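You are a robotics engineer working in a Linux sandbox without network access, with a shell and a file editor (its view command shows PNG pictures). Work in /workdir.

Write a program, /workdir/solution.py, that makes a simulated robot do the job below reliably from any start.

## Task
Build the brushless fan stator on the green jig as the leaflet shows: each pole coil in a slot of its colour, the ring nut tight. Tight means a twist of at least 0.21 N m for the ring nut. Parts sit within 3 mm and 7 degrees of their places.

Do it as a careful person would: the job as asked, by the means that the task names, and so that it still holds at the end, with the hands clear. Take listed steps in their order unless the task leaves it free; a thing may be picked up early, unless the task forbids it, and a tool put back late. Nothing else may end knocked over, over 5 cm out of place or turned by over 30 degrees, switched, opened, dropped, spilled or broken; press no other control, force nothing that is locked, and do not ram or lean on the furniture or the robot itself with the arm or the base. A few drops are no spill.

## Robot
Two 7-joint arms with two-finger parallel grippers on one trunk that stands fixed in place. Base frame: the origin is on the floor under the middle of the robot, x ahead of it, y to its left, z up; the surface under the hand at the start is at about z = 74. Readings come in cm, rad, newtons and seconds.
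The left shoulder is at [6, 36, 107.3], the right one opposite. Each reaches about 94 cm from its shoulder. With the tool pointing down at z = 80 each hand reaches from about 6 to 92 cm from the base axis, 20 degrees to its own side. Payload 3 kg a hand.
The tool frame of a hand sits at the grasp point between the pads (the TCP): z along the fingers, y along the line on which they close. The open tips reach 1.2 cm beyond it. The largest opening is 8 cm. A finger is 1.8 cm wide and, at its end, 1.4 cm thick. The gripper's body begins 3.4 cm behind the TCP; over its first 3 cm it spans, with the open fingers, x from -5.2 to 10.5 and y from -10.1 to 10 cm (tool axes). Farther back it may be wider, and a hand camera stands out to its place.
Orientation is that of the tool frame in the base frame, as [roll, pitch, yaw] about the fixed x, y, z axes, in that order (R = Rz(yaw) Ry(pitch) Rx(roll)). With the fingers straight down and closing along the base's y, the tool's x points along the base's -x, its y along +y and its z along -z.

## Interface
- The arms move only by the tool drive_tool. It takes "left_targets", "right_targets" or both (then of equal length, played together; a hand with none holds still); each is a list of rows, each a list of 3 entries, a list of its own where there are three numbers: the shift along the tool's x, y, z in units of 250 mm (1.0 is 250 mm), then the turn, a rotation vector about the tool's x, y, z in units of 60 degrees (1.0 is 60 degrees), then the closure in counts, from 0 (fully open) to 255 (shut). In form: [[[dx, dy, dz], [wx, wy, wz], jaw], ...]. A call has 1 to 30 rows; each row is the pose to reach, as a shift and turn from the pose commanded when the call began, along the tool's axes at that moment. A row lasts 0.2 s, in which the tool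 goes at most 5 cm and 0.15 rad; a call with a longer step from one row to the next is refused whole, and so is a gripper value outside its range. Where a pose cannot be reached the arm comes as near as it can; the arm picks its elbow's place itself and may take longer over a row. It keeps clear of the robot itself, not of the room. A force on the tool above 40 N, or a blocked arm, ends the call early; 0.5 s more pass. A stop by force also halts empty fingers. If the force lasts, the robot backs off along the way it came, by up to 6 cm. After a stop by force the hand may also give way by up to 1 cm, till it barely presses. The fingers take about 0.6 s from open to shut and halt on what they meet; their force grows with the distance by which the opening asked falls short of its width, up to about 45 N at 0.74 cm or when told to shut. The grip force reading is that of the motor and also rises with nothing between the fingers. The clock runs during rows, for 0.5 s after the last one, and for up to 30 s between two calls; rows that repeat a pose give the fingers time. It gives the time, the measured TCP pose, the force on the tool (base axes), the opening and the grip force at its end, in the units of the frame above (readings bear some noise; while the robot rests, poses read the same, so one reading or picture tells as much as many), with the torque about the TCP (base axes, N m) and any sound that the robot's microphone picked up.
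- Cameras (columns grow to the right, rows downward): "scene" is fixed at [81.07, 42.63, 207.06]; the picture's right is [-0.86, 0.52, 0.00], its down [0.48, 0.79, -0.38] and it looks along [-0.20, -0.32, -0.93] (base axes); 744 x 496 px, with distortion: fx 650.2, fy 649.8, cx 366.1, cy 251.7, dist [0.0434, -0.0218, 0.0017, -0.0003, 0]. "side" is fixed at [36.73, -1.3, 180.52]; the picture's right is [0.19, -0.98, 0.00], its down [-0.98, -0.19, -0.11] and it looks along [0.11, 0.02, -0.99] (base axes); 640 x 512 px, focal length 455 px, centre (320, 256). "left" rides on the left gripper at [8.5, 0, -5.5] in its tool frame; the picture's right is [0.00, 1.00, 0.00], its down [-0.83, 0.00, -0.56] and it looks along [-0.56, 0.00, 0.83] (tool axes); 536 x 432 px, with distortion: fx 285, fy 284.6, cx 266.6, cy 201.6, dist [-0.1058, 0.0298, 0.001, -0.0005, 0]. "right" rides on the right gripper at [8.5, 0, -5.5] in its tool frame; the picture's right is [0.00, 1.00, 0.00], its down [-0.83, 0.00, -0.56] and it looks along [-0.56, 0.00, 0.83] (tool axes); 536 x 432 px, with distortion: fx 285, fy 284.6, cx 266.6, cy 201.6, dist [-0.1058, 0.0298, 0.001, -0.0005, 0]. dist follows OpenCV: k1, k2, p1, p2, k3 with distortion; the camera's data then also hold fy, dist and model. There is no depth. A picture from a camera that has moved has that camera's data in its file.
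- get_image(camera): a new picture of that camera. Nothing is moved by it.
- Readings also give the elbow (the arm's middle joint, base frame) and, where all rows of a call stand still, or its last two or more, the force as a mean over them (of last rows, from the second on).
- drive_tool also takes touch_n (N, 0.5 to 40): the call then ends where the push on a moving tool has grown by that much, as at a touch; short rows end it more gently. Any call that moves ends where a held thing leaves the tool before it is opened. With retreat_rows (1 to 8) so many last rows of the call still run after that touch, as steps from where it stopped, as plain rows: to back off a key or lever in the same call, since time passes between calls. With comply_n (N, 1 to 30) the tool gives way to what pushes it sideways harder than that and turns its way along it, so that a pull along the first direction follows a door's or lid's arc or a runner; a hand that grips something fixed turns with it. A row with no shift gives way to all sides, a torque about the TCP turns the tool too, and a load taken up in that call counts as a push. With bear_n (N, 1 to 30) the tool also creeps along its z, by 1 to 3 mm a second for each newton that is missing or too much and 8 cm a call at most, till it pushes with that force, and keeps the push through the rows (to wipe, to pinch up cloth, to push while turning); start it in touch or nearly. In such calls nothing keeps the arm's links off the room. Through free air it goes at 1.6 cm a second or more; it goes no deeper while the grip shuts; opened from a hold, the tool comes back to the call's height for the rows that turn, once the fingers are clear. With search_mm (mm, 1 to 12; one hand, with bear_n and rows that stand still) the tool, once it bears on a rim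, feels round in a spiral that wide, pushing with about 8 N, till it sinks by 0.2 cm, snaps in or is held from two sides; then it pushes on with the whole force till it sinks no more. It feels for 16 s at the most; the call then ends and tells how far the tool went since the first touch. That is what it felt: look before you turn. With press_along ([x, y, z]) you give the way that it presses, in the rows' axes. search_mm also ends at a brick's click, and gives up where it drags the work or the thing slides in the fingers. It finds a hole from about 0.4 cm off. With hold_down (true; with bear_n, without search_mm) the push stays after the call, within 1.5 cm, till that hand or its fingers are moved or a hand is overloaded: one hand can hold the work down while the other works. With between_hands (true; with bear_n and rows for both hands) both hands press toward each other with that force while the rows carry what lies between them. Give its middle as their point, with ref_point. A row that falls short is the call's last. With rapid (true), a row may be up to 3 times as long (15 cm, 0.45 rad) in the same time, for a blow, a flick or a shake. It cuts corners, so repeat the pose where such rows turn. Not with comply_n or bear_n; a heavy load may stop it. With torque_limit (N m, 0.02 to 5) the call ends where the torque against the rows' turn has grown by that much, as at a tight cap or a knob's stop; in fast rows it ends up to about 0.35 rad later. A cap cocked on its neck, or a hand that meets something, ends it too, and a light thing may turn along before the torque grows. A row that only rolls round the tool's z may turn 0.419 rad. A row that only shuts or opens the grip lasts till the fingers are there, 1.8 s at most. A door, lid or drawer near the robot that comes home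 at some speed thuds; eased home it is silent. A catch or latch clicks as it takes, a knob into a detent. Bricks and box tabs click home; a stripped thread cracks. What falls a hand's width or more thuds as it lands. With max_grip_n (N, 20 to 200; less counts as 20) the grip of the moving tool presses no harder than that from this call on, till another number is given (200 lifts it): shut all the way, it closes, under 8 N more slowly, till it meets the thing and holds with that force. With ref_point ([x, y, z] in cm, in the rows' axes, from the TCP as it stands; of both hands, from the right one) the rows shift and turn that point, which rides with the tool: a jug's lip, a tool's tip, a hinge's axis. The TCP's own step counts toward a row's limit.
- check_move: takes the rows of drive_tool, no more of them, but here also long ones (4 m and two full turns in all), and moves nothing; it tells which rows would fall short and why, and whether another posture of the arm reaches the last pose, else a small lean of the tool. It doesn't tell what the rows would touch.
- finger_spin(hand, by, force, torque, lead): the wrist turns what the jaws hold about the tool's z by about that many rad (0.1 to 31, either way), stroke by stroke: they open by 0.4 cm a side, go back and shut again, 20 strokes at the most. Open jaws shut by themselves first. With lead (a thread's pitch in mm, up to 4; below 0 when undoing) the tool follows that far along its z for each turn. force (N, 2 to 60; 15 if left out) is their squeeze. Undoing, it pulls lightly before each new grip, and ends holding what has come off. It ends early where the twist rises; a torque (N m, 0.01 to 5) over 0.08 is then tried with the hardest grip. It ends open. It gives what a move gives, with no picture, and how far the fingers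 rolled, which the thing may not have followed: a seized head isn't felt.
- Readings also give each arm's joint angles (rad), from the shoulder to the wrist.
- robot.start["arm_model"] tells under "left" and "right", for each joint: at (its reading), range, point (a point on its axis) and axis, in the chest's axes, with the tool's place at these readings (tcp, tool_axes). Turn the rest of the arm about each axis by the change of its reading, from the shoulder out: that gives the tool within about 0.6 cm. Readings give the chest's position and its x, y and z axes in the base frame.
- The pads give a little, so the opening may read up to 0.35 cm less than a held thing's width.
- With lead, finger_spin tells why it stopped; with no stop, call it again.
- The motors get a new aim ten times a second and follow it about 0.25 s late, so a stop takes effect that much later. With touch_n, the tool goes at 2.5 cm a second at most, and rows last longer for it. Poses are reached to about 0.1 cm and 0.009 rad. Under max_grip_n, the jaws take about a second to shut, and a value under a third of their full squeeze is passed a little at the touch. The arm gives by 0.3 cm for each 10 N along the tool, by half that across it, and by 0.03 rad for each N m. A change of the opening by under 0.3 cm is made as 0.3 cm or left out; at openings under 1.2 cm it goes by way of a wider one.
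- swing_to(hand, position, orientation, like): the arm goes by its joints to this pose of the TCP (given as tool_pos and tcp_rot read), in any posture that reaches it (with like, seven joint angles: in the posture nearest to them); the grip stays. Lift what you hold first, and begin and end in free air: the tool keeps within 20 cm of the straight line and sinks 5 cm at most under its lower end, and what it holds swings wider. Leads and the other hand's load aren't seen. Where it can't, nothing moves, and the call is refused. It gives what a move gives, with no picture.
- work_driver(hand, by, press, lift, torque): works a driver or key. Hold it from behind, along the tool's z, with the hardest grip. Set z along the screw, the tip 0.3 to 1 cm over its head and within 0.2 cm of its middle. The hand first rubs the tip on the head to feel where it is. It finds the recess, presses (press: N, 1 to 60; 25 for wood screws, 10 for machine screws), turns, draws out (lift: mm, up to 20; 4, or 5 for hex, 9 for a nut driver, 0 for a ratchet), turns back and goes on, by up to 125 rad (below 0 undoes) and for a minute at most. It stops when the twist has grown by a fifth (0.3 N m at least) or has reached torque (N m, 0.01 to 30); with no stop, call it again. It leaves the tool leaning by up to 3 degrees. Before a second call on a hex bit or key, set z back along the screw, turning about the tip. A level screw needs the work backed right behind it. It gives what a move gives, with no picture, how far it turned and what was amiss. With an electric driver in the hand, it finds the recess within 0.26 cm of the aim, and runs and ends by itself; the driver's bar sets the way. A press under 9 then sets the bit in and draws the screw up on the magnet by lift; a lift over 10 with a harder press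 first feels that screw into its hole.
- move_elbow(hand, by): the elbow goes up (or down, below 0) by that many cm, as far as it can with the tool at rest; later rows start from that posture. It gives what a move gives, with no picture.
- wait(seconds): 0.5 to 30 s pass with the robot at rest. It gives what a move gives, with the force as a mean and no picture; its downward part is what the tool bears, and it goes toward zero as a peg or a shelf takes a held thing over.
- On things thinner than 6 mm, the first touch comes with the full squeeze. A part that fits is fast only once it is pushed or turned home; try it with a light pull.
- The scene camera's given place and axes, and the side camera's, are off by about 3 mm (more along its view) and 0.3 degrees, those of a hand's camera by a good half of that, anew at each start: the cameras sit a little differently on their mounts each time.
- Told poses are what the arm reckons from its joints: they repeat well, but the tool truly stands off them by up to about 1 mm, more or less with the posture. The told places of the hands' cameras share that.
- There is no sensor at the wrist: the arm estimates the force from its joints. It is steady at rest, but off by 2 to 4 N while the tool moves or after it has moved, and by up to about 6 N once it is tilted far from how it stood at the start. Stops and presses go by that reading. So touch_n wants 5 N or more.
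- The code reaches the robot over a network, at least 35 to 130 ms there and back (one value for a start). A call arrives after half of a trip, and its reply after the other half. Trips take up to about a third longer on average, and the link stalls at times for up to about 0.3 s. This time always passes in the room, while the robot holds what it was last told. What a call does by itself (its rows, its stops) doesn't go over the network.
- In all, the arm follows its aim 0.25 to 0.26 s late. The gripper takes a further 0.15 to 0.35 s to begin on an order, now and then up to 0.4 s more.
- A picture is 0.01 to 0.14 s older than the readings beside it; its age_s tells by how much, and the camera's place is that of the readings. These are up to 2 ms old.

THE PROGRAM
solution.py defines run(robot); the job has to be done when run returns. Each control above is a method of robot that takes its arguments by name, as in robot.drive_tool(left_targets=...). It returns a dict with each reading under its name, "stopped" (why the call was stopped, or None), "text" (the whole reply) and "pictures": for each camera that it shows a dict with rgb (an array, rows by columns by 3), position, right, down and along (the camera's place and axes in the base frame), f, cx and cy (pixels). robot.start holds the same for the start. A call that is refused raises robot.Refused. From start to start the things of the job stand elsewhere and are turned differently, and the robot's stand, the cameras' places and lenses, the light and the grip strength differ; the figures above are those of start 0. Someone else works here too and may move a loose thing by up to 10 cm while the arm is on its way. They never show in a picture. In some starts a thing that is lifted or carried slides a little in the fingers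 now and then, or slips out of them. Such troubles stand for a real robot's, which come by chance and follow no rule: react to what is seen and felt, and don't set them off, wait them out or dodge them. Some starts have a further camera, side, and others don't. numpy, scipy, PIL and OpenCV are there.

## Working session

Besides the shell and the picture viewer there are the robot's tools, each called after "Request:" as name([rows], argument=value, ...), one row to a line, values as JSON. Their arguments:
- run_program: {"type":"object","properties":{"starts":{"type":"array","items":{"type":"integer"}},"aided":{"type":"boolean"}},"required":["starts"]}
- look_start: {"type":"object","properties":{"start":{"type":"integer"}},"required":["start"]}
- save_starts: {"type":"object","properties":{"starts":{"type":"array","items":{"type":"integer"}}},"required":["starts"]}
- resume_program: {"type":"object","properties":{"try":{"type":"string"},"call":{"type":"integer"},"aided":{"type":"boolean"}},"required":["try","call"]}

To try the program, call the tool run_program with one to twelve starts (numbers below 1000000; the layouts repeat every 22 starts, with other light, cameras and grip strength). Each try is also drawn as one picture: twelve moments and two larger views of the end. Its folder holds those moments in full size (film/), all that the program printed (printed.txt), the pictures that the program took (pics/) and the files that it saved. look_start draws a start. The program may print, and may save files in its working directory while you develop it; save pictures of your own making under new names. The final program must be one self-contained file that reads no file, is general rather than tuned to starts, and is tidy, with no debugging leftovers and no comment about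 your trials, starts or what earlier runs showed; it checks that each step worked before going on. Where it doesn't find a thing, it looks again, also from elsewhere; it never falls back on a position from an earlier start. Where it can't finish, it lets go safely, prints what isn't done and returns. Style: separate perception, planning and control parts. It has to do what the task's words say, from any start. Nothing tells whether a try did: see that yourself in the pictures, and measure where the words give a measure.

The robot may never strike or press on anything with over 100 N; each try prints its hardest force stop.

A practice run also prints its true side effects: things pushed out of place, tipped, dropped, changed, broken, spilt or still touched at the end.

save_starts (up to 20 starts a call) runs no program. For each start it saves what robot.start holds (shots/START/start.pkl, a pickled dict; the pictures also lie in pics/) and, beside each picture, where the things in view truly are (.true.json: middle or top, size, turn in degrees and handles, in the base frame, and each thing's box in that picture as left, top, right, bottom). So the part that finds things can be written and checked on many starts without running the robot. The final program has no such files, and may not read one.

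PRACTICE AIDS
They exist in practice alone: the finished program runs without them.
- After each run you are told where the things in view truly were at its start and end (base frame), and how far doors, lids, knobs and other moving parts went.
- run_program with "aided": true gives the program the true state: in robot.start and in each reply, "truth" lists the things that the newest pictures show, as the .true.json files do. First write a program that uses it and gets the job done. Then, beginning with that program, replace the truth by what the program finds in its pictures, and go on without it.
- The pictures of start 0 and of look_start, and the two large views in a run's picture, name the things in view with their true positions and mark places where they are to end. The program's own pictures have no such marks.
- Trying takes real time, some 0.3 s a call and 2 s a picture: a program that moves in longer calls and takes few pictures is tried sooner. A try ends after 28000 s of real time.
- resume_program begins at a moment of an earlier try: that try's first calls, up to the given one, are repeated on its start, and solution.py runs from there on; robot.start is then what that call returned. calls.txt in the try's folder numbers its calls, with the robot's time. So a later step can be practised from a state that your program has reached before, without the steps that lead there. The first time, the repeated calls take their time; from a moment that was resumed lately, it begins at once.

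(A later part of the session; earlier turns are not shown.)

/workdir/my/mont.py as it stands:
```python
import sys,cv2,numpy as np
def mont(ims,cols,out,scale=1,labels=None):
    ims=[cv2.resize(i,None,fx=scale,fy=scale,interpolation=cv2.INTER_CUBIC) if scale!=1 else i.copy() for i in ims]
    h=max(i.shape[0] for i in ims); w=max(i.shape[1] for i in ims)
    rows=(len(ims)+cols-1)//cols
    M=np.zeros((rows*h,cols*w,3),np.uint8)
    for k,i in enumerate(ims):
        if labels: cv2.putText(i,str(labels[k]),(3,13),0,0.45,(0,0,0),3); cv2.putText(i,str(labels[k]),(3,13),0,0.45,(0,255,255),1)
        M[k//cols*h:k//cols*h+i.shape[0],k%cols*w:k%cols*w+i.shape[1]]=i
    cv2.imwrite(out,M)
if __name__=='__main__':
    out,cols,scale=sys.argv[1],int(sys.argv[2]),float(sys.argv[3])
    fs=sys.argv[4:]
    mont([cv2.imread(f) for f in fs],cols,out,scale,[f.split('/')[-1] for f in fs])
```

Request:
run_program(starts=[39,40,42,43,44,45], aided=true)

```text
start 39: the program ran to its end; ended at 1209 s after 358 calls; force stops 0; side effects: none; picture: runs/027_start39/film.png
truly, at the start (base frame, cm): red pole coil middle [53.2, 9.8, 75.5], turned -111.0 degrees; yellow pole coil middle [46.2, -5.7, 75.5], turned 95.0 degrees; blue pole coil middle [64.4, 1.2, 75.5], turned 63.0 degrees; red pole coil middle [54.7, -24.8, 75.5], turned 22.0 degrees; yellow pole coil middle [71.5, 11.0, 75.5], turned -5.0 degrees; blue pole coil middle [89.4, 6.3, 75.5], turned -97.0 degrees; clamp disc middle [57.8, -48.5, 74.7], turned 99.0 degrees; nylon spacer middle [65.6, -28.2, 74.6], turned -100.0 degrees; driver board middle [65.0, -37.8, 74.7], turned -164.0 degrees; ring nut middle [52.7, -12.3, 74.7], turned -115.0 degrees; stator hub middle [65.7, -17.0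, 80.0], turned -90.0 degrees; spares box lid flap middle [44.7, 16.9, 74.1], turned to 0.0 degrees (shut 90.0, open 0.0); spares box lid middle [44.7, 26.5, 74.1], turned to 0.0 degrees (shut 90.0, open 0.0); spares box right lid wing middle [34.2, 26.2, 74.1], turned to 0.0 degrees (shut 90.0, open 0.0); rotor ring middle [76.7, -54.5, 74.8], turned -90.0 degrees; top cover middle [61.9, -62.5, 76.0], turned -90.0 degrees
truly, at the end (base frame, cm): red pole coil middle [65.5, -21.2, 78.9], turned -95.0 degrees; yellow pole coil middle [62.2, -15.0, 78.9], turned 150.0 degrees; blue pole coil middle [69.2, -15.1, 78.9], turned 30.0 degrees; red pole coil middle [65.8, -12.9, 78.9], turned 87.0 degrees; yellow pole coil middle [69.1, -19.1, 78.9], turned -30.0 degrees; blue pole coil middle [91.8, 6.3, 75.5], turned -122.0 degrees; clamp disc middle [57.8, -48.5, 74.7], turned 99.0 degrees; nylon spacer middle [65.6, -28.2, 74.6], turned -100.0 degrees; driver board middle [65.0, -37.8, 74.7], turned -164.0 degrees; ring nut middle [52.7, -12.3, 74.7], turned -115.0 degrees; leaflet middle [76.6, 49.0, 87.3], turned -90.0 degrees; top cover middle [61.9, -62.5, 76.0], turned -90.0 degrees; rotor ring middle [76.7, -54.5, 74.8], turned -90.0 degrees; spares box left side middle [56.3, 47.2, 74.1], turned to 0.0 degrees (shut 90.0, open 0.0); spares box left front ear middle [56.3, 57.9, 74.1], turned to -0.0 degrees (shut 90.0, open 0.0); wound fan stator middle [76.7, -70.5, 82.5], turned -90.0 degrees
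truly, parts that move: spares box lid flap turns from 90 (shut) to 0 (open) degrees: 0 at the start, 0 to 0 on the way, 0 at the end; spares box lid turns from 90 (shut) to 0 (open) degrees: 0 at the start, 0 to 0 on the way, 0 at the end; spares box right lid wing turns from 90 (shut) to 0 (open) degrees: 0 at the start, 0 to 0 on the way, 0 at the end; spares box left lid wing turns from 90 (shut) to 0 (open) degrees: 0 at the start, 0 to 0 on the way, 0 at the end; spares box left back ear turns from 90 (shut) to 0 (open) degrees: 0 at the start, 0 to 0 on the way, 0 at the end; spares box left side turns from 90 (shut) to 0 (open) degrees: 0 at the start, 0 to 0 on the way, 0 at the end; spares box left front ear turns from 90 (shut) to 0 (open) degrees: -0 at the start, -0 to -0 on the way, -0 at the end; spares box back wall turns from 90 (shut) to 0 (open) degrees: -0 at the start, -0 to -0 on the way, -0 at the end
Setback with the red coil: dropped on purpose
Setback with the red coil: dropped on purpose
Setback with the blue coil: the fingers didn't get hold of it
Stopped: no blue coil was found that the hand can take. Not done: fit the blue coil, fit the clamp disc, fit the nylon spacer, fit the driver board, fit the ring nut, tighten the ring nut.

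start 40: the program ran to its end; ended at 1444 s after 567 calls; force stops 0; side effects: none; picture: runs/027_start40/film.png
truly, at the start (base frame, cm): red pole coil middle [85.2, -7.6, 75.5], turned 119.0 degrees; yellow pole coil middle [53.3, -21.3, 75.5], turned -95.0 degrees; blue pole coil middle [59.6, 14.3, 75.5], turned -147.0 degrees; red pole coil middle [77.6, -4.3, 75.5], turned 34.0 degrees; yellow pole coil middle [77.5, 15.2, 75.5], turned 37.0 degrees; blue pole coil middle [85.6, 5.7, 75.5], turned -22.0 degrees; clamp disc middle [70.1, -27.3, 74.7], turned -22.0 degrees; nylon spacer middle [57.7, -29.4, 74.6], turned -114.0 degrees; driver board middle [81.9, -22.7, 74.7], turned 101.0 degrees; ring nut middle [69.8, -1.4, 74.7], turned 17.0 degrees; stator hub middle [70.7, -12.0, 80.0], turned -90.0 degrees; spares box lid flap middle [49.7, 21.9, 74.1], turned to 0.0 degrees (shut 90.0, open 0.0); spares box lid middle [49.7, 31.5, 74.1], turned to 0.0 degrees (shut 90.0, open 0.0); spares box left lid wing middle [60.3, 31.2, 74.1], turned to 0.0 degrees (shut 90.0, open 0.0); spares box right lid wing middle [39.2, 31.2, 74.1], turned to 0.0 degrees (shut 90.0, open 0.0); spares box back wall middle [49.7, 41.6, 74.1], turned to -0.0 degrees (shut 90.0, open 0.0)
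truly, at the end (base frame, cm): red pole coil middle [70.6, -7.9, 78.9], turned 91.0 degrees; yellow pole coil middle [67.2, -10.0, 78.9], turned 151.0 degrees; blue pole coil middle [67.2, -14.1, 78.9], turned -149.0 degrees; red pole coil middle [70.8, -16.0, 78.9], turned -90.0 degrees; yellow pole coil middle [74.2, -14.0, 78.9], turned -30.0 degrees; blue pole coil middle [74.2, -9.9, 78.9], turned 31.0 degrees; clamp disc middle [70.7, -12.0, 80.3], turned 7.0 degrees; nylon spacer middle [70.7, -11.9, 81.6], turned 68.0 degrees; driver board middle [70.7, -12.0, 82.9], turned 93.0 degrees; ring nut middle [70.7, -12.0, 85.4], turned 8.0 degrees; leaflet middle [81.6, 54.0, 87.3], turned -90.0 degrees; top cover middle [66.9, -57.5, 76.0], turned -90.0 degrees; spares box left side middle [61.3, 52.2, 74.1], turned to 0.0 degrees (shut 90.0, open 0.0); spares box left back ear middle [61.3, 41.6, 74.1], turned to 0.0 degrees (shut 90.0, open 0.0); spares box left front ear middle [61.3, 62.9, 74.1], turned to -0.0 degrees (shut 90.0, open 0.0); rotor ring middle [81.7, -49.5, 74.8], turned -90.0 degrees
truly, parts that move: spares box lid flap turns from 90 (shut) to 0 (open) degrees: 0 at the start, 0 to 0 on the way, 0 at the end; spares box lid turns from 90 (shut) to 0 (open) degrees: 0 at the start, 0 to 0 on the way, 0 at the end; spares box left lid wing turns from 90 (shut) to 0 (open) degrees: 0 at the start, 0 to 0 on the way, 0 at the end; spares box right lid wing turns from 90 (shut) to 0 (open) degrees: 0 at the start, 0 to 0 on the way, 0 at the end; spares box back wall turns from 90 (shut) to 0 (open) degrees: -0 at the start, -0 to -0 on the way, -0 at the end; spares box left back ear turns from 90 (shut) to 0 (open) degrees: 0 at the start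, 0 to 0 on the way, 0 at the end; spares box left side turns from 90 (shut) to 0 (open) degrees: 0 at the start, 0 to 0 on the way, 0 at the end; spares box left front ear turns from 90 (shut) to 0 (open) degrees: -0 at the start, -0 to -0 on the way, -0 at the end
Setback with the red coil: dropped on purpose
Setback with the red coil: stopped in row 13 (right hand): the held thing left the tool; the commanded pose is now the measured one
Setback with the red coil: dropped on purpose
Setback with the yellow coil: dropped on purpose
Setback with the yellow coil: stopped in row 4 (left hand): the held thing left the tool; the commanded pose is now the measured one
Setback with the yellow coil: stopped in row 15 (left hand): the held thing left the tool; the commanded pose is now the measured one
Setback with the yellow coil: dropped on purpose
Setback with the blue coil: dropped on purpose
Setback with the blue coil: dropped on purpose
Setback with the clamp disc: dropped on purpose
Setback with the nylon spacer: dropped on purpose
The stator is built and its ring nut is tight.

start 42: the program ran to its end; ended at 1286 s after 502 calls; force stops 0; side effects: none; picture: runs/027_start42/film.png
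truly, at the start (base frame, cm): red pole coil middle [51.0, -8.9, 75.5], turned -124.0 degrees; yellow pole coil middle [67.6, 6.6, 75.5], turned -6.0 degrees; blue pole coil middle [66.5, 24.2, 75.5], turned 1.0 degrees; red pole coil middle [61.3, 8.3, 75.5], turned -90.0 degrees; yellow pole coil middle [71.8, 15.5, 75.5], turned -111.0 degrees; blue pole coil middle [50.7, 12.8, 75.5], turned -163.0 degrees; clamp disc middle [80.2, 10.2, 74.7], turned -14.0 degrees; nylon spacer middle [57.2, -26.2, 74.6], turned -6.0 degrees; driver board middle [79.4, -20.9, 74.7], turned -106.0 degrees; ring nut middle [80.4, -9.0, 74.7], turned -72.0 degrees; spares box lid flap middle [49.7, 31.9, 74.1], turned to 0.0 degrees (shut 90.0, open 0.0); stator hub middle [70.7, -2.0, 80.0], turned -90.0 degrees; top cover middle [66.9, -47.5, 76.0], turned -90.0 degrees; spares box lid middle [49.7, 41.5, 74.1], turned to 0.0 degrees (shut 90.0, open 0.0); spares box left lid wing middle [60.3, 41.2, 74.1], turned to 0.0 degrees (shut 90.0, open 0.0); spares box right lid wing middle [39.2, 41.2, 74.1], turned to 0.0 degrees (shut 90.0, open 0.0)
truly, at the end (base frame, cm): red pole coil middle [70.8, -6.1, 78.9], turned -88.0 degrees; yellow pole coil middle [74.2, -4.1, 78.9], turned -33.0 degrees; blue pole coil middle [67.2, -4.0, 78.9], turned -150.0 degrees; red pole coil middle [70.7, 2.2, 78.9], turned 91.0 degrees; yellow pole coil middle [67.2, 0.1, 78.9], turned 149.0 degrees; blue pole coil middle [74.2, 0.0, 78.9], turned 30.0 degrees; clamp disc middle [70.7, -1.9, 80.3], turned 46.0 degrees; nylon spacer middle [70.7, -1.9, 81.6], turned -8.0 degrees; driver board middle [70.7, -1.9, 82.9], turned -148.0 degrees; ring nut middle [70.7, -2.0, 85.4], turned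 -108.0 degrees; leaflet middle [81.6, 64.0, 87.3], turned -90.0 degrees; top cover middle [66.9, -47.5, 76.0], turned -90.0 degrees; spares box left back ear middle [61.3, 51.6, 74.1], turned to 0.0 degrees (shut 90.0, open 0.0); wound fan stator middle [81.7, -55.5, 82.5], turned -90.0 degrees; spares box left side middle [61.3, 62.2, 74.1], turned to 0.0 degrees (shut 90.0, open 0.0); spares box left lid wing middle [60.3, 41.2, 74.1], turned to 0.0 degrees (shut 90.0, open 0.0)
truly, parts that move: spares box lid flap turns from 90 (shut) to 0 (open) degrees: 0 at the start, 0 to 0 on the way, 0 at the end; spares box lid turns from 90 (shut) to 0 (open) degrees: 0 at the start, 0 to 0 on the way, 0 at the end; spares box left lid wing turns from 90 (shut) to 0 (open) degrees: 0 at the start, 0 to 0 on the way, 0 at the end; spares box right lid wing turns from 90 (shut) to 0 (open) degrees: 0 at the start, 0 to 0 on the way, 0 at the end; spares box left back ear turns from 90 (shut) to 0 (open) degrees: 0 at the start, 0 to 0 on the way, 0 at the end; spares box left side turns from 90 (shut) to 0 (open) degrees: 0 at the start, 0 to 0 on the way, 0 at the end; spares box back wall turns from 90 (shut) to 0 (open) degrees: -0 at the start, -0 to -0 on the way, -0 at the end
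Setback with the red coil: dropped on purpose
Setback with the red coil: dropped on purpose
Setback with the red coil: stopped in row 23 (right hand): the held thing left the tool; the commanded pose is now the measured one
Setback with the yellow coil: dropped on purpose
Setback with the yellow coil: dropped on purpose
Setback with the nylon spacer: dropped on purpose
Setback with the ring nut: dropped on purpose
The stator is built and its ring nut is tight.

start 43: the program ran to its end; ended at 3004 s after 1251 calls; force stops 0; side effects: none; picture: runs/027_start43/film.png
truly, at the start (base frame, cm): red pole coil middle [75.0, 8.7, 75.5], turned -55.0 degrees; yellow pole coil middle [59.3, 14.5, 75.5], turned 80.0 degrees; blue pole coil middle [65.2, 2.6, 75.5], turned 124.0 degrees; red pole coil middle [64.9, -16.0, 75.5], turned 42.0 degrees; yellow pole coil middle [66.7, 18.5, 75.5], turned 137.0 degrees; blue pole coil middle [57.3, -2.9, 75.5], turned 162.0 degrees; clamp disc middle [70.5, -26.7, 74.7], turned -72.0 degrees; nylon spacer middle [68.4, -40.7, 74.6], turned 22.0 degrees; driver board middle [82.6, -27.1, 74.7], turned 51.0 degrees; ring nut middle [62.6, -30.2, 74.7], turned 170.0 degrees; spares box lid flap middle [54.7, 26.9, 74.1], turned to 0.0 degrees (shut 90.0, open 0.0); spares box left lid wing middle [65.2, 36.2, 74.1], turned to 0.0 degrees (shut 90.0, open 0.0); spares box lid middle [54.7, 36.5, 74.1], turned to 0.0 degrees (shut 90.0, open 0.0); stator hub middle [75.7, -7.0, 80.0], turned -90.0 degrees; spares box right lid wing middle [44.2, 36.2, 74.1], turned to 0.0 degrees (shut 90.0, open 0.0); spares box back wall middle [54.7, 46.6, 74.1], turned to -0.0 degrees (shut 90.0, open 0.0)
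truly, at the end (base frame, cm): red pole coil middle [75.7, -2.9, 78.9], turned 90.0 degrees; yellow pole coil middle [79.2, -9.1, 78.9], turned -30.0 degrees; blue pole coil middle [72.1, -9.0, 78.9], turned -150.0 degrees; red pole coil middle [75.7, -11.1, 78.9], turned -87.0 degrees; yellow pole coil middle [72.2, -4.9, 78.9], turned 147.0 degrees; blue pole coil middle [79.2, -5.0, 78.9], turned 30.0 degrees; clamp disc middle [75.6, -7.1, 80.3], turned 36.0 degrees; nylon spacer middle [75.7, -7.0, 81.6], turned 18.0 degrees; driver board middle [75.7, -7.1, 82.9], turned 92.0 degrees; ring nut middle [75.7, -7.0, 85.4], turned -53.0 degrees; top cover middle [71.9, -52.5, 76.0], turned -90.0 degrees; leaflet middle [86.6, 59.0, 87.3], turned -90.0 degrees; spares box left side middle [66.3, 57.2, 74.1], turned to 0.0 degrees (shut 90.0, open 0.0); spares box left back ear middle [66.2, 46.6, 74.1], turned to 0.0 degrees (shut 90.0, open 0.0); spares box middle [54.7, 57.2, 74.1], turned 180.0 degrees; spares box back wall middle [54.7, 46.6, 74.1], turned to -0.0 degrees (shut 90.0, open 0.0)
truly, parts that move: spares box lid flap turns from 90 (shut) to 0 (open) degrees: 0 at the start, 0 to 0 on the way, 0 at the end; spares box left lid wing turns from 90 (shut) to 0 (open) degrees: 0 at the start, 0 to 0 on the way, 0 at the end; spares box lid turns from 90 (shut) to 0 (open) degrees: 0 at the start, 0 to 0 on the way, 0 at the end; spares box right lid wing turns from 90 (shut) to 0 (open) degrees: 0 at the start, 0 to 0 on the way, 0 at the end; spares box back wall turns from 90 (shut) to 0 (open) degrees: -0 at the start, -0 to -0 on the way, -0 at the end; spares box left back ear turns from 90 (shut) to 0 (open) degrees: 0 at the start, 0 to 0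 on the way, 0 at the end; spares box left side turns from 90 (shut) to 0 (open) degrees: 0 at the start, 0 to 0 on the way, 0 at the end
Setback with the red coil: dropped on purpose
Setback with the yellow coil: dropped on purpose
Setback with the yellow coil: the fingers didn't get hold of it
Setback with the yellow coil: dropped on purpose
Setback with the blue coil: dropped on purpose
Setback with the blue coil: the fingers met something on the way down
Setback with the blue coil: dropped on purpose
Setback with the clamp disc: dropped on purpose
Setback with the nylon spacer: dropped on purpose
Setback with the driver board: dropped on purpose
The stator is built and its ring nut is tight.

start 44: the program ran to its end; ended at 1379 s after 553 calls; force stops 0; side effects: none; picture: runs/027_start44/film.png
truly, at the start (base frame, cm): red pole coil middle [74.8, 12.0, 75.5], turned 108.0 degrees; yellow pole coil middle [76.9, 29.1, 75.5], turned 28.0 degrees; blue pole coil middle [65.3, 30.5, 75.5], turned 133.0 degrees; red pole coil middle [50.8, -9.3, 75.5], turned -148.0 degrees; yellow pole coil middle [79.6, 1.6, 75.5], turned -179.0 degrees; blue pole coil middle [60.5, -18.0, 75.5], turned 2.0 degrees; clamp disc middle [41.0, -18.3, 74.7], turned -161.0 degrees; nylon spacer middle [58.1, 14.6, 74.6], turned 26.0 degrees; driver board middle [73.7, -8.6, 74.7], turned -143.0 degrees; ring nut middle [67.3, -18.2, 74.7], turned 89.0 degrees; spares box lid flap middle [44.7, 36.9, 74.1], turned to 0.0 degrees (shut 90.0, open 0.0); stator hub middle [65.7, 3.0, 80.0], turned -90.0 degrees; spares box lid middle [44.7, 46.5, 74.1], turned to 0.0 degrees (shut 90.0, open 0.0); spares box left lid wing middle [55.2, 46.2, 74.1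], turned to 0.0 degrees (shut 90.0, open 0.0); rotor ring middle [76.7, -34.5, 74.8], turned -90.0 degrees; top cover middle [61.9, -42.5, 76.0], turned -90.0 degrees
truly, at the end (base frame, cm): red pole coil middle [65.6, 7.1, 78.9], turned 94.0 degrees; yellow pole coil middle [69.2, 0.9, 78.9], turned -32.0 degrees; blue pole coil middle [69.2, 5.0, 78.9], turned 30.0 degrees; red pole coil middle [65.7, -1.0, 78.9], turned -88.0 degrees; yellow pole coil middle [62.2, 5.1, 78.9], turned 150.0 degrees; blue pole coil middle [62.2, 1.0, 78.9], turned -150.0 degrees; clamp disc middle [65.7, 3.0, 80.3], turned -131.0 degrees; nylon spacer middle [65.7, 3.0, 81.6], turned 57.0 degrees; driver board middle [65.7, 3.0, 82.9], turned -89.0 degrees; ring nut middle [65.7, 3.0, 85.4], turned -131.0 degrees; wound fan stator middle [76.7, -50.5, 82.5], turned -90.0 degrees; leaflet middle [76.6, 69.0, 87.3], turned -90.0 degrees; bottom cover middle [64.1, -63.0, 77.1], turned -90.0 degrees; top cover middle [61.9, -42.5, 76.0], turned -90.0 degrees; wooden stator ring middle [76.7, -50.5, 75.0], turned -90.0 degrees; spares box left back ear middle [56.2, 56.6, 74.1], turned to 0.0 degrees (shut 90.0, open 0.0)
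truly, parts that move: spares box lid flap turns from 90 (shut) to 0 (open) degrees: 0 at the start, 0 to 0 on the way, 0 at the end; spares box lid turns from 90 (shut) to 0 (open) degrees: 0 at the start, 0 to 0 on the way, 0 at the end; spares box left lid wing turns from 90 (shut) to 0 (open) degrees: 0 at the start, 0 to 0 on the way, 0 at the end; spares box right lid wing turns from 90 (shut) to 0 (open) degrees: 0 at the start, 0 to 0 on the way, 0 at the end; spares box left side turns from 90 (shut) to 0 (open) degrees: 0 at the start, 0 to 0 on the way, 0 at the end; spares box back wall turns from 90 (shut) to 0 (open) degrees: -0 at the start, -0 to -0 on the way, -0 at the end; spares box left back ear turns from 90 (shut) to 0 (open) degrees: 0 at the start, 0 to 0 on the way, 0 at the end
Setback with the red coil: dropped on purpose
Setback with the red coil: dropped on purpose
Setback with the yellow coil: dropped on purpose
Setback with the yellow coil: dropped on purpose
Setback with the blue coil: dropped on purpose
Setback with the blue coil: dropped on purpose
Setback with the blue coil: it has slid too far in the fingers
Setback with the nylon spacer: dropped on purpose
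Setback with the driver board: dropped on purpose
Setback with the ring nut: dropped on purpose
The stator is built and its ring nut is tight.

start 45: the program ran to its end; ended at 1079 s after 487 calls; force stops 0; side effects: pole red was dropped, not set down; pole blue was dropped, not set down; pole nut was dropped, not set down; picture: runs/027_start45/film.png
truly, at the start (base frame, cm): red pole coil middle [79.0, 4.0, 75.5], turned -135.0 degrees; yellow pole coil middle [44.5, 0.2, 75.5], turned -25.0 degrees; blue pole coil middle [85.8, 18.9, 75.5], turned 88.0 degrees; red pole coil middle [70.4, 16.5, 75.5], turned -6.0 degrees; yellow pole coil middle [53.5, 17.8, 75.5], turned 88.0 degrees; blue pole coil middle [54.6, -2.7, 75.5], turned 157.0 degrees; clamp disc middle [58.6, 9.5, 74.7], turned 108.0 degrees; nylon spacer middle [67.1, -37.6, 74.6], turned -146.0 degrees; driver board middle [74.2, -27.0, 74.7], turned 95.0 degrees; ring nut middle [62.7, -12.5, 74.7], turned 75.0 degrees; spares box left lid wing middle [60.3, 36.2, 74.1], turned to 0.0 degrees (shut 90.0, open 0.0); spares box lid flap middle [49.7, 26.9, 74.1], turned to 0.0 degrees (shut 90.0, open 0.0); spares box lid middle [49.7, 36.5, 74.1], turned to 0.0 degrees (shut 90.0, open 0.0); spares box left back ear middle [61.3, 46.6, 74.1], turned to 0.0 degrees (shut 90.0, open 0.0); spares box back wall middle [49.7, 46.6, 74.1], turned to -0.0 degrees (shut 90.0, open 0.0); spares box right lid wing middle [39.2, 36.2, 74.1], turned to 0.0 degrees (shut 90.0, open 0.0)
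truly, at the end (base frame, cm): red pole coil middle [70.7, -3.0, 78.9], turned 89.0 degrees; yellow pole coil middle [74.2, -9.1, 78.9], turned -30.0 degrees; blue pole coil middle [67.2, -8.9, 78.9], turned -151.0 degrees; red pole coil middle [70.7, -11.2, 78.9], turned -91.0 degrees; yellow pole coil middle [67.3, -4.9, 78.9], turned 149.0 degrees; blue pole coil middle [74.3, -5.0, 78.9], turned 30.0 degrees; clamp disc middle [70.8, -7.0, 80.3], turned 106.0 degrees; nylon spacer middle [70.7, -7.0, 81.6], turned -117.0 degrees; driver board middle [70.7, -7.0, 82.9], turned 93.0 degrees; ring nut middle [70.7, -7.0, 85.4], turned 5.0 degrees; leaflet middle [81.6, 59.0, 87.3], turned -90.0 degrees; top cover middle [66.9, -52.5, 76.0], turned -90.0 degrees; spares box left side middle [61.3, 57.2, 74.1], turned to 0.0 degrees (shut 90.0, open 0.0); spares box left back ear middle [61.3, 46.6, 74.1], turned to 0.0 degrees (shut 90.0, open 0.0); wound fan stator middle [81.7, -60.5, 82.5], turned -90.0 degrees; wooden stator ring middle [81.7, -60.5, 75.0], turned -90.0 degrees
truly, parts that move: spares box left lid wing turns from 90 (shut) to 0 (open) degrees: 0 at the start, 0 to 0 on the way, 0 at the end; spares box lid flap turns from 90 (shut) to 0 (open) degrees: 0 at the start, 0 to 0 on the way, 0 at the end; spares box lid turns from 90 (shut) to 0 (open) degrees: 0 at the start, 0 to 0 on the way, 0 at the end; spares box left back ear turns from 90 (shut) to 0 (open) degrees: 0 at the start, 0 to 0 on the way, 0 at the end; spares box back wall turns from 90 (shut) to 0 (open) degrees: -0 at the start, -0 to -0 on the way, -0 at the end; spares box right lid wing turns from 90 (shut) to 0 (open) degrees: 0 at the start, 0 to 0 on the way, 0 at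 the end; spares box left side turns from 90 (shut) to 0 (open) degrees: 0 at the start, 0 to 0 on the way, 0 at the end; spares box left front ear turns from 90 (shut) to 0 (open) degrees: -0 at the start, -0 to -0 on the way, -0 at the end
Setback with the red coil: dropped on purpose
Setback with the red coil: it has slid too far in the fingers
Setback with the red coil: the fingers met something on the way down
Setback with the red coil: the fingers met something on the way down
Setback with the yellow coil: dropped on purpose
Setback with the blue coil: dropped on purpose
Setback with the driver board: dropped on purpose
Setback with the ring nut: the fingers met something on the way down
Setback with the ring nut: stopped in row 4 (left hand): the held thing left the tool; the commanded pose is now the measured one
Setback with the ring nut: dropped on purpose
Setback with the ring nut: stopped in row 4 (right hand): the held thing left the tool; the commanded pose is now the measured one
The stator is built and its ring nut is tight.
```

```bash
cd /workdir; python3 my/rep2.py 027 | cut -c1-420; grep -n "blue" runs/027_start39/log.txt | cut -c1-230 | head -12
```

```text
== 027_start39 1209 c358 END

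 c30 DROP red coil z87.50 r 6.2... J18:0.51........ [53.0,9.9,75.4 -F w2.7 0>0]. ok J34:0.57
 c104 DROP red coil z88.68 r 3.9....... J45-........ [87.0,3.7,75.5 1 w3.3 91>92].. [59.8,12.8,75.5 1 w4.3 89>9]. [60.0,12.0,75.4 -F w2.7 0>0]. ok
 c261 SLIP[[89.12, 7.69, 76.69], 2.98, 0.1] !c263 the fingers didn't get hold of .... J76-........... J90-........... J104-........
   1183 c357 PRINT Stopped: no blue coil was found that the hand can take. Not done: fit the blue coil, fit the clamp disc, fit the nylon spacer, fit the
== 027_start40 1444 c567 END

 c32 DROP red coil z85.62 r 5.5. [85.0,-7.6,75.4 1 w4.0 0>4]. [54.0,-8.0,75.4 5F w2.7 0>0]. ok
 c81 SLIP[[57.55, -6.1, 81.09], 3.87, 0.1]. [61.2,-4.3,75.4 -F w2.7 0>0].
 c92 SLIP[[61.58, -4.56, 88.34], 0.81, 4.1]
 c92 DROP red coil z87.47 r 11.8. [59.0,-7.1,75.5 - w4.3 90>14].. [56.0,-3.8,75.4 -F w2.7 0>0]. ok
 c144 DROP yellow coil z88.21 r 5.6... J35:0.71 [65.6,-11.3,79.0 1F w2.7 8>0] ok
 c194 SLIP[[76.33, 14.47, 81.04], 3.59, 0.1]. [76.8,15.0,75.4 3 w4.0 0>0].
 c208 SLIP[[59.99, 2.05, 77.33], 3.59, 0.1]. [51.2,1.1,75.5 - w4.3 90>34].. [52.0,0.9,75.4 -F w2.7 0>0].
 c239 DROP yellow coil z90.41 r 4.4. [81.8,-6.4,75.5 - w4.3 180>108].. [57.9,-1.9,75.5 9 w4.3 90>14].. [52.0,1.8,75.4 3F w2.7 0>0]. ok
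 c304 DROP blue coil z83.64 r 5.5. [82.5,-7.8,76.0 9 w4.5 132>99].. [67.1,10.4,75.9 1 w2.7 91>11]. [67.1,10.4,76.0 - w2.7 90>2]. [68.0,10.0,75.4 6F w2.7 0>0]. ok
 c388 DROP blue coil z91.68 r 4.3. [73.9,-2.3,75.4 - w4.4 179>96].. [62.7,7.7,76.0 - w2.7 90>2]. [62.0,8.0,75.4 8F w2.7 0>0]. ok
 c450 DROP clamp disc z80.22 r 15.3. [69.9,-27.3,74.7 2F w2.5 0>0]. ok
 c481 DROP nylon spacer z85.97 r 4.4. [65.8,-21.8,75.2 4 w2.6 91>31]. [78.1,-14.7,75.3 - w2.6 81>25]... [64.5,-26.3,74.6 2F w2.4 0>0]. ok
== 027_start42 1286 c502 END

 c34 DROP red coil z88.29 r 4.4. [51.1,-8.9,75.4 -F w2.7 0>0]. ok
 c103 DROP red coil z87.63 r 4.2... [56.5,-15.9,75.5 - w4.0 179>108].. [51.2,-10.2,75.5 - w4.3 91>15].
 c142 SLIP[[52.18, -9.96, 81.0], 3.77, 0.0]. [51.7,-16.1,75.5 8 w4.3 90>10]. [52.0,-16.0,75.4 4F w2.7 0>0]. ok
 c183 DROP yellow coil z84.12 r 4.2. [67.5,6.6,75.4 - w4.0 0>0]. [54.0,2.0,75.4 -F w2.7 0>0]. ok
 c264 DROP yellow coil z83.99 r 4.4.. [72.3,19.1,75.5 - w4.3 90>18].. [56.0,21.8,75.4 -F w2.7 0>0]. ok
 c374 DROP nylon spacer z90.26 r 5.8... J73:0.66 [68.0,-7.0,80.3 2 w2.6 1>4] [64.0,-16.0,74.6 -F w2.4 0>0]. ok
 c462 DROP ring nut z86.67 r 5.7. [78.6,-11.0,75.4 - w3.1 90>47].. [68.5,-18.1,74.7 -F w2.9 0>0]. ok
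== 027_start43 3004 c1251 END

 c30 DROP red coil z87.56 r 3.5. [74.9,8.5,75.4 -F w2.7 0>0]. ok
 c98 DROP yellow coil z83.60 r 7.0. [66.7,18.3,75.4 1F w2.7 0>0]. !c114 the fingers didn't get hold of . [68.6,-1.8,76.2 1 w2.8 45>5]. [71.6,24.0,75.4 1 w4.0 0>0]. [72.0,22.0,75.4 -F w2.7 0>0]. ok
 c181 DROP yellow coil z91.82 r 7.5... J41:0.66 [73.6,-8.8,82.0 2 w2.7 39>10] [62.0,-16.0,75.4 9F w2.7 0>0]. ok
 c237 DROP blue coil z84.11 r 4.4. !c250 the fingers met something on th... J53-.......... J66:0.72 [71.9,-9.0,79.2 - w2.8 18>7] [66.0,6.0,75.4 -F w2.7 0>0]. ok
 c331 DROP blue coil z87.43 r 2.7. [84.9,-16.6,75.5 - w4.3 90>42].. [61.4,-17.2,75.4 1F w2.7 0>0]. ok
 c382 DROP clamp disc z89.16 r 3.0... J85-.......... J98-.......... [84.4,-25.5,74.7 - w5.8 179>71].. [84.4,-25.4,74.7 - w5.8 180>72].. [84.4,-25.4,74.7 - w5.8 180>72]... J118-.......... J131-........ [84.5,-25.5,74.7 - w5.8 179>71]... J145-.......... J158-........ [84.4,-25.5,74.7 - w5.8 180>72].. [59.9,-23.1,74.7 -F w2.5 0>0]. ok
 c624 DROP nylon spacer z86.89 r 0.1.... J180-........ [62.6,-30.3,74.6 1F w2.4 0>0]... [62.6,-30.2,74.6 -F w2.4 0>0]... J197-.......... J210-........ [62.6,-30.4,74.6 -F w2.4 0>0]... J224-.......... J237-........ [62.6,-30.4,74.6 -F w2.4 0>0]... J251-.......... J264-........ [62.6,-30.3,74.6 -F w2.4 0>0]... J278-.......... J291-........ [62.6,-30.3,74.6 4F w2.4 0>0]... J305-.......... J318-........ [62.6,-30.3,74.6 
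 c1170 DROP driver board z90.81 r 4.4. [80.4,-16.6,74.7 1F w2.2 0>0]. ok J420-
== 027_start44 1379 c553 END

 c32 DROP red coil z83.47 r 6.2. [74.8,12.0,75.4 1 w4.0 0>0]. [54.0,24.0,75.4 7F w2.7 0>0]. ok
 c109 DROP red coil z83.26 r 5.9. [59.4,-14.1,75.5 9 w2.7 180>100].. [48.2,-3.5,76.0 1 w2.7 91>23].. [48.0,-3.6,75.4 -F w2.7 0>0]. ok
 c172 DROP yellow coil z83.41 r 5.3. [79.5,1.6,75.4 - w2.7 0>4]. [74.0,16.0,75.4 -F w2.7 0>0]. ok J43:0.74
 c243 DROP yellow coil z87.48 r 4.6... J51:0.60 [66.6,-0.6,82.0 -F w2.7 1>0] ok
 c288 DROP blue coil z87.74 r 3.4. [74.0,9.6,75.9 - w2.7 90>22].. [68.1,20.2,75.4 -F w2.7 0>0]. ok
 c351 DROP blue coil z84.25 r 4.5. !c375 it has slid too far in the fing [74.0,16.0,75.4 -F w2.7 0>0]. ok
 c419 DROP nylon spacer z78.84 r 13.8. [58.1,14.6,74.6 0F w2.4 0>0]. ok
 c451 SLIP[[73.06, -7.42, 87.11], 1.78, 0.0]
 c451 DROP driver board z86.09 r 12.8. [74.2,-8.7,74.7 5F w2.2 0>0]. ok
 c482 DROP ring nut z86.10 r 4.4.... J94-........ [83.5,-30.7,75.4 4 w2.9 90>58].. [67.1,-23.3,74.7 -F w2.9 0>0]. ok
== 027_start45 1079 c487 END

 c32 DROP red coil z89.01 r 6.0... [79.1,3.8,75.4 -F w2.7 0>0]. !c90 it has slid too far in the fing.. J26:0.58 [70.4,-0.9,79.1 -F w2.7 1>0] !c112 the fingers met something on th. [70.4,-0.9,79.1 -F w2.7 1>0] !c121 the fingers met something on th. [70.4,-0.9,79.1 -F w2.7 1>0] ok
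 c165 DROP yellow coil z83.64 r 7.4. [44.5,0.2,75.4 -F w2.7 0>0]. ok
 c263 DROP blue coil z87.56 r 20.6. [75.1,12.7,75.4 -F w2.7 0>0]. ok
 c332 DROP driver board z86.92 r 0.1. ok !c358 the fingers met something on th
 c374 SLIP[[62.43, -12.82, 81.02], 2.23, 0.0]. [62.6,-12.8,74.7 - w2.9 0>4]. [58.0,-16.0,74.7 -F w2.9 0>0].
 c401 DROP ring nut z89.88 r 5.6... J79-... [74.8,-37.5,74.7 3 w2.9 180>100].. [76.3,-30.3,75.4 6 w2.9 89>29].
 c451 SLIP[[76.32, -30.02, 81.0], 2.45, 0.1]. [76.2,-30.0,75.4 5 w2.9 90>34].. [75.2,-30.6,74.7 -F w2.9 0>0]. ok
1:57 c23 bearings {'left': '(65.70 -16.92 79.60|0 0 90)', 'right': '(65.74 -17.21 79.60|0 0 90)'} [[-0.24, -0.08, 0.26], [-0.07, 0.05, -0.02]] driver board 0.82 [ 65. -38.]|red coil 0.81 [ 55. -25.]|yellow coil 0.75 [71. 11.]|red 
95:774 c236 CHOOSE blue coil (64.48 0.92 75.49|-0 -0 63) right final pick (64.64 1.23 76.39|-180 0 -117) w2.7 f0.0 goal (69.18 -14.90 78.90|0 0 30) t0>0 cpu 10
103:820 c253  DONE pic68 blue coil q0.72 [ 0.1  -0.01 -0.23] 1deg TRUE [69.2, -15.1, 78.9] y30.0 t0
104:820 c253 CHOOSE blue coil (90.39 6.67 75.49|-0 -0 -107) left stage pick (89.21 7.26 76.69|180 35 153) w4.1 f2.0 goal (74.00 8.00 75.59|-4 1 -167) t0>4 cpu 11
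108:859 c263 PRINT Setback with the blue coil: the fingers didn't get hold of it
146:1183 c357 PRINT Stopped: no blue coil was found that the hand can take. Not done: fit the blue coil, fit the clamp disc, fit the nylon spacer, fit the driver board, fit the ring nut, tighten the ring nut.
```

```bash
cd /workdir; sed -n '1p;30,36p;88,94p;103,112p' runs/027_start39/log.txt | cut -c1-420; grep -h "CHOOSE blue" runs/02[0-6]_start17/log.txt runs/01*_start17/log.txt | cut -c1-200
```

```text
57 c23 bearings {'left': '(65.70 -16.92 79.60|0 0 90)', 'right': '(65.74 -17.21 79.60|0 0 90)'} [[-0.24, -0.08, 0.26], [-0.07, 0.05, -0.02]] driver board 0.82 [ 65. -38.]|red coil 0.81 [ 55. -25.]|yellow coil 0.75 [71. 11.]|red coil 0.70 [53. 10.]|blue coil 0.71 [64.  1.]|yellow coil 0.68 [46. -6.]|clamp disc 0.77 [ 58. -49.]|blue coil 0.63 [89.  6.]|clamp disc 0.52 [ 88. -66.]|ring nut 0.87 [ 53. -12.]|nylon spacer 
267 c89  revise pic30  [] cpu 0
272 c91  revise pic31  [] cpu 1
288 c98  JIG pic34 ['(60.35 -19.92 79.14|3 0 54) q0.57 s1.00 TRUE [60.2, -19.8, 78.9] y55.0 t0'] TRUE [65.7, -21.0, 78.9] y-90.0 t0 cpu 45
288 c98 CHOOSE red coil (60.35 -19.92 79.14|3 0 54) right final pick (60.54 -19.79 80.39|177 10 -127) w2.7 f0.0 goal (65.69 -12.90 78.90|0 0 90) t3>0 cpu 46
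329 c102  feel False [-0.02  0.04  0.05] z80.44
330 c103  grasp gap 2.69 (0.46 0.00 1.23|tip -10.0)
333 c104 DROP red coil (65.73 -13.22 88.68|0 0 89) r 3.9
754 c224  feel False [-0.    0.03  0.04] z76.78
755 c225  grasp gap 2.66 (0.43 0.00 1.25|tip -10.0)
760 c227  hold pic64 (0.47 0.02 1.21|tip -10.1) gap 2.69 q0.74 (69.36 -19.26 84.14|-0 0 -30) TRUE [69.3, -19.1, 84.1] y-30.0 t0 cpu 0
760 c227  hub [ 0.1  -0.04 -0.02]
770 c232  feel True [0.04 0.02 0.43] z80.20
771 c233  feel False [ 0.01 -0.06 -0.02] z80.23
774 c236  DONE pic65 yellow coil q0.70 [ 0.03 -0.13 -0.05] 1deg TRUE [69.1, -19.1, 78.9] y-30.0 t0
820 c253  DONE pic68 blue coil q0.72 [ 0.1  -0.01 -0.23] 1deg TRUE [69.2, -15.1, 78.9] y30.0 t0
820 c253 CHOOSE blue coil (90.39 6.67 75.49|-0 -0 -107) left stage pick (89.21 7.26 76.69|180 35 153) w4.1 f2.0 goal (74.00 8.00 75.59|-4 1 -167) t0>4 cpu 11
841 c257  revise pic69  ['(90.26 7.01 75.49|0 -0 -107) q0.74 TRUE [90.3, 6.9, 75.5] y-108.0 t0'] cpu 8
854 c259  feel False [0.07 0.03 0.04] z76.73
857 c261 STOP stopped in row 1 (left hand): the held thing left the tool; the comman (89.12 7.69 76.68|180 35 152) [[89.12, 7.69, 76.69], 2.98, 0.1]
859 c263 PRINT Setback with the blue coil: the fingers didn't get hold of it
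865 c267  revise pic70  ['(91.72 6.50 75.49|-0 -0 -122) q0.66 TRUE [91.8, 6.3, 75.5] y-122.0 t0'] cpu 7
884 c269  revise pic71  ['(91.71 6.51 75.49|-0 -0 -122) q0.67 TRUE [91.8, 6.3, 75.5] y-122.0 t0'] cpu 4
892 c271  revise pic72  [] cpu 0
896 c273  revise pic73  ['(91.21 6.31 75.49|0 -0 -131) q0.46 TRUE [91.8, 6.3, 75.5] y-122.0 t0'] cpu 3
196 c92 CHOOSE blue coil (64.46 1.16 75.49|-0 -0 63) right final pick (64.62 1.47 76.39|-180 0 -117) w2.7 goal (69.25 -15.01 78.90|0 0 30) cpu 0
198 c97 CHOOSE blue coil (64.47 1.13 75.49|-0 -0 63) right final pick (64.63 1.44 76.39|-180 0 -117) w2.7 goal (69.15 -14.98 78.90|0 0 30) cpu 4
230 c114 CHOOSE blue coil (89.49 6.25 75.49|-0 0 -94) left stage pick (88.72 6.49 76.76|180 36 150) w4.4 goal (74.00 8.00 75.49|0 0 -150) cpu 4
261 c125 CHOOSE blue coil (74.00 8.00 75.49|0 0 -150) left final pick (73.70 7.83 76.39|180 0 30) w2.7 goal (62.20 -19.02 78.90|0 0 -150) cpu 0grep: runs/02[0-6]_start17/log.txt: No such file or directory
```

View /workdir/runs/027_start39/film.png

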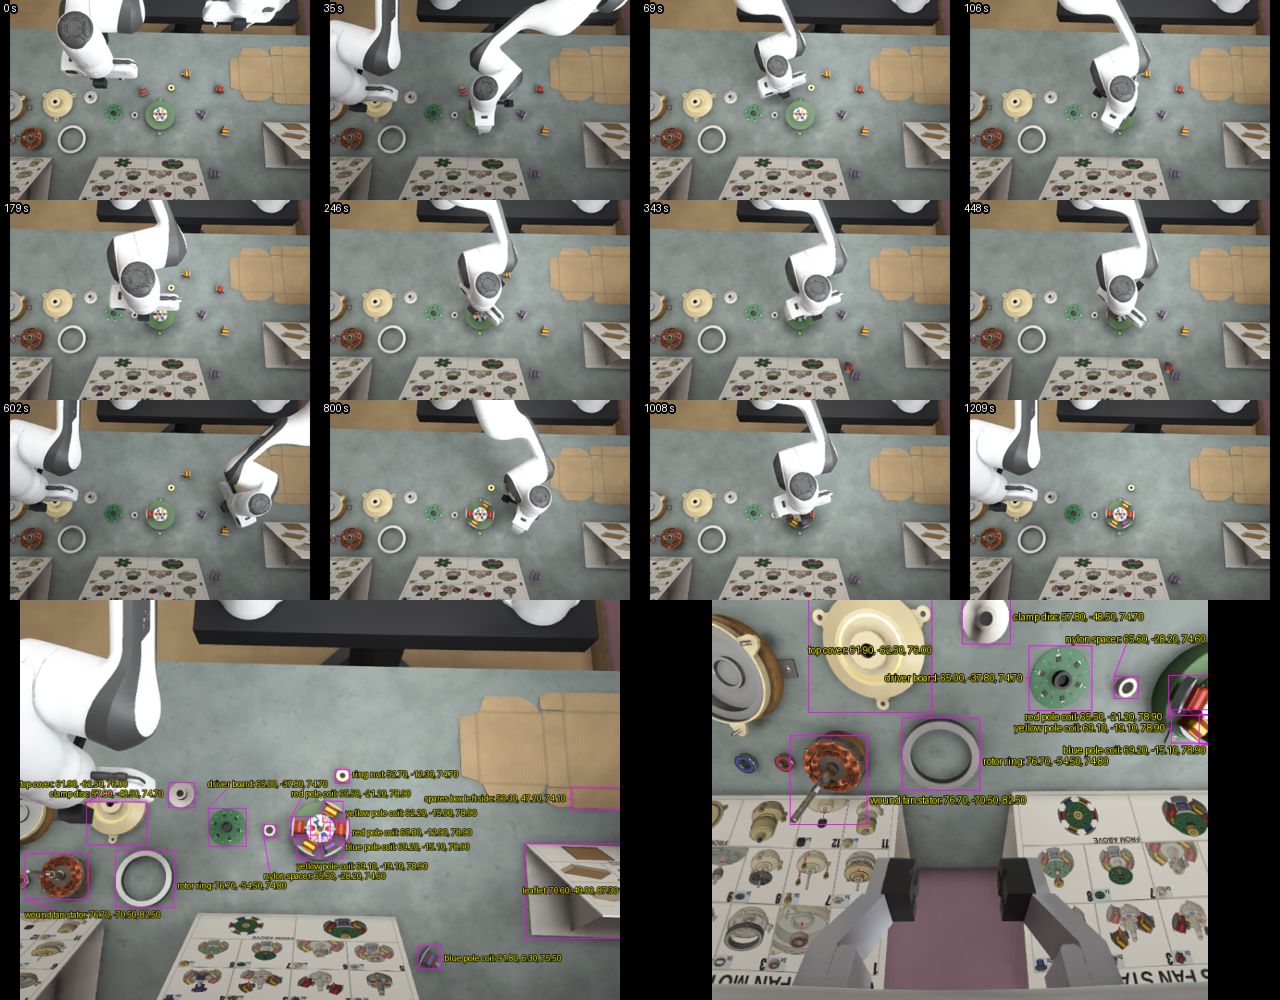

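```bash
cd /workdir; grep -n "" runs/027_start43/log.txt | awk -F: '$1>=1' | grep -E "CHOOSE nylon|CHOOSE clamp" | cut -c1-190 | head -14; awk '/CHOOSE nylon spacer \(62.6/{c++} c>=1&&c<=2' runs/027_start43/log.txt | cut -c1-200 | head -12;  awk '/CHOOSE clamp disc \(84/{c++} c>=1&&c<=2' runs/027_start43/log.txt | cut -c1-200 | head -6
```

```text
155:1091 c373 CHOOSE clamp disc (70.41 -26.79 74.70|-0 -0 -1) right final pick (70.41 -26.79 75.70|-180 0 -121) w2.5 f0.0 goal (75.68 -6.96 80.30|0 0 -0) t0>0 cpu 0
189:1262 c457 CHOOSE clamp disc (84.46 -25.55 74.71|179 0 -0) right stage pick (84.46 -25.47 75.87|-180 30 -90) w5.8 f0.2 goal (56.00 -22.00 79.51|71 -0 -121) t179>71 cpu 14
192:1275 c462 CHOOSE clamp disc (84.49 -25.46 74.70|180 0 -0) right stage pick (84.49 -25.81 75.84|-180 30 -90) w5.8 f0.2 goal (56.00 -22.00 79.09|72 -0 -120) t180>72 cpu 1
195:1287 c467 CHOOSE clamp disc (84.46 -25.46 74.71|180 0 -1) right stage pick (84.19 -25.69 75.84|-180 30 -141) w5.8 f0.2 goal (52.00 -28.00 79.09|63 47 -101) t180>72 cpu 6
219:1418 c525 CHOOSE clamp disc (84.50 -25.57 74.70|179 -0 -0) right stage pick (84.50 -25.49 75.86|-180 30 -90) w5.8 f0.2 goal (56.00 -22.00 79.51|71 0 -120) t179>71 cpu 10
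243:1551 c584 CHOOSE clamp disc (84.46 -25.53 74.70|180 -0 -0) right stage pick (84.29 -25.83 75.83|-180 30 -120) w5.8 f0.2 goal (56.00 -22.00 79.09|69 28 -130) t180>72 cpu 14
249:1595 c601 CHOOSE clamp disc (59.96 -23.17 74.70|0 -0 -1) right final pick (59.96 -23.17 75.70|-180 0 -121) w2.5 f0.0 goal (75.68 -6.96 80.30|0 0 30) t0>0 cpu 0
256:1622 c617 CHOOSE nylon spacer (68.42 -40.75 74.60|-0 -0 1) right final pick (68.42 -40.75 75.60|-180 0 -149) w2.4 f0.0 goal (75.68 -6.96 81.60|0 0 -0) t0>0 cpu 0
276:1718 c662 CHOOSE nylon spacer (62.60 -30.38 74.60|-0 -0 1) right final pick (62.60 -30.38 75.60|-180 0 -119) w2.4 f0.0 goal (75.68 -6.96 81.60|0 0 30) t0>0 cpu 20
280:1736 c670 CHOOSE nylon spacer (62.62 -30.20 74.60|0 0 -0) right final pick (62.62 -30.20 75.60|180 0 -90) w2.4 f0.0 goal (75.68 -6.96 81.60|0 0 -0) t0>0 cpu 0
305:1864 c729 CHOOSE nylon spacer (62.61 -30.43 74.60|-0 -0 -1) right final pick (62.61 -30.43 75.60|-180 0 -151) w2.4 f0.0 goal (75.68 -6.96 81.60|0 0 60) t0>0 cpu 11
329:1989 c787 CHOOSE nylon spacer (62.65 -30.43 74.60|-0 -0 -5) right final pick (62.65 -30.43 75.60|-180 -0 -65) w2.4 f0.0 goal (75.68 -6.96 81.60|0 0 -30) t0>0 cpu 10
353:2118 c845 CHOOSE nylon spacer (62.65 -30.36 74.60|-0 -0 -2) right final pick (62.65 -30.36 75.60|-180 0 178) w2.4 f0.0 goal (75.68 -6.96 81.60|0 0 90) t0>0 cpu 9
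377:2242 c903 CHOOSE nylon spacer (62.67 -30.39 74.60|-0 -0 4) right final pick (62.67 -30.39 75.60|180 -0 -41) w2.4 f0.0 goal (75.68 -6.96 81.60|0 0 -30) t0>0 cpu 11
1718 c662 CHOOSE nylon spacer (62.60 -30.38 74.60|-0 -0 1) right final pick (62.60 -30.38 75.60|-180 0 -119) w2.4 f0.0 goal (75.68 -6.96 81.60|0 0 30) t0>0 cpu 20
1728 c666  revise pic189  [] cpu 0
1732 c668  revise pic190  [] cpu 1
1736 c670  revise pic191  ['(62.62 -30.20 74.60|0 0 -0) q0.71 TRUE [75.7, -7.0, 81.6] y20.0 t0'] cpu 0
1736 c670 CHOOSE nylon spacer (62.62 -30.20 74.60|0 0 -0) right final pick (62.62 -30.20 75.60|180 0 -90) w2.4 f0.0 goal (75.68 -6.96 81.60|0 0 -0) t0>0 cpu 0
1740 c673  revise pic192  [] cpu 0
1745 c675  revise pic193  [] cpu 1
1750 c677  revise pic194  ['(62.65 -30.13 74.60|0 0 -1) q0.69 TRUE [75.7, -7.0, 81.6] y20.0 t0'] cpu 0
1765 c683  JIG pic197 [] TRUE [75.7, -7.0, 81.6] y20.0 t0 cpu 3
1773 c685  revise pic198  [] cpu 0
1776 c687  revise pic199  [] cpu 0
1778 c689  revise pic200  [] cpu 0
1262 c457 CHOOSE clamp disc (84.46 -25.55 74.71|179 0 -0) right stage pick (84.46 -25.47 75.87|-180 30 -90) w5.8 f0.2 goal (56.00 -22.00 79.51|71 -0 -121) t179>71 cpu 14
1270 c460  revise pic109  [] cpu 0
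1275 c462  revise pic110  ['(84.49 -25.46 74.70|180 0 -0) q0.90 TRUE [84.4, -25.4, 74.9] y-155.0 t178'] cpu 0
1275 c462 CHOOSE clamp disc (84.49 -25.46 74.70|180 0 -0) right stage pick (84.49 -25.81 75.84|-180 30 -90) w5.8 f0.2 goal (56.00 -22.00 79.09|72 -0 -120) t180>72 cpu 1
1282 c465  revise pic111  [] cpu 0
1287 c467  revise pic112  ['(84.46 -25.46 74.71|180 0 -1) q0.90 TRUE [84.4, -25.4, 74.9] y-155.0 t178'] cpu 0
```

```bash
cd /workdir/my; sed -n 1,200p dev.py | grep -n "^def \|^class " ; sed -n '/^def run_pics/,/^def /p;/^def cached_scene/,/^def /p;/^def load_run/,/^def /p' dev.py
```

```text
9:def picture(p):
11:def rest(x,y,z,yaw): return shift(x,y,z)@turn(Z*yaw*DEG)
12:def overlay(view,items,size=400,pad=1.25,gamma=0.7):
20:def targets(view,shape,pose,grey=1.0,width=1.0):
28:def kind_of(name): return name.replace(' pole','')
29:def truths(p):
31:def scatter(sets,xr,yr,xs,ys,size=700):
40:def run_pics(run): return [f for f in sorted(glob.glob(f'/workdir/runs/{run}/pics/*.png'),key=lambda f:int(os.path.basename(f).split('_')[0])) if not os.path.basename(f).startswith('000_')]
41:def side_of(f): return 'left' if 'left' in os.path.basename(f) else 'right'
42:def layout(s):
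45:def plain_views(run):
53:def load_run(run):
62:def true_pose(m,name,near):
66:def scene_of(run):
68:def draw_scene(sc,k=1):
75:def cached_scene(run,fresh=False):
def run_pics(run): return [f for f in sorted(glob.glob(f'/workdir/runs/{run}/pics/*.png'),key=lambda f:int(os.path.basename(f).split('_')[0])) if not os.path.basename(f).startswith('000_')]
def side_of(f): return 'left' if 'left' in os.path.basename(f) else 'right'
def load_run(run):
    """n -> (View, meta)"""
    fs=run_pics(run); meta=[json.loads(l) for l in open(f'/workdir/runs/{run}/pics.jsonl')]; tc={}; out={}
    class L(dict):
        def __missing__(s,n):
            m=meta[n-1]; sd=m['side']
            if sd not in tc: tc[sd]=table_colour(picture(fs[[q['side'] for q in meta].index(sd)]))
            s[n]=View(picture(fs[n-1]),m['gap'],np.array(m['mount']),tc[sd]); return s[n]
    return L(),{m['n']:m for m in meta}
def true_pose(m,name,near):
def cached_scene(run,fresh=False):
    f=f'/tmp/sc_{run}.pkl'
    if fresh or not os.path.exists(f):
        sc=scene_of(run)[0]; pickle.dump(dict(hub=sc.hub,table=sc.table,loose=[(p.kind.name,p.pose,p.quality) for p in sc.loose]),open(f,'wb'))
    d=pickle.load(open(f,'rb')); sc=Scene.__new__(Scene); sc.hub=d['hub']; sc.table=d['table']; sc.fitted=[]; sc.mishaps=[]; sc.letdowns=[]
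    sc.loose=[Sighting(KIND[k],P,np.zeros(3),1,q,1) for k,P,q in d['loose']]
    sc.leaflets,sc.clutter=sc.leaflet_points(),sc.clutter_points(); return sc
```

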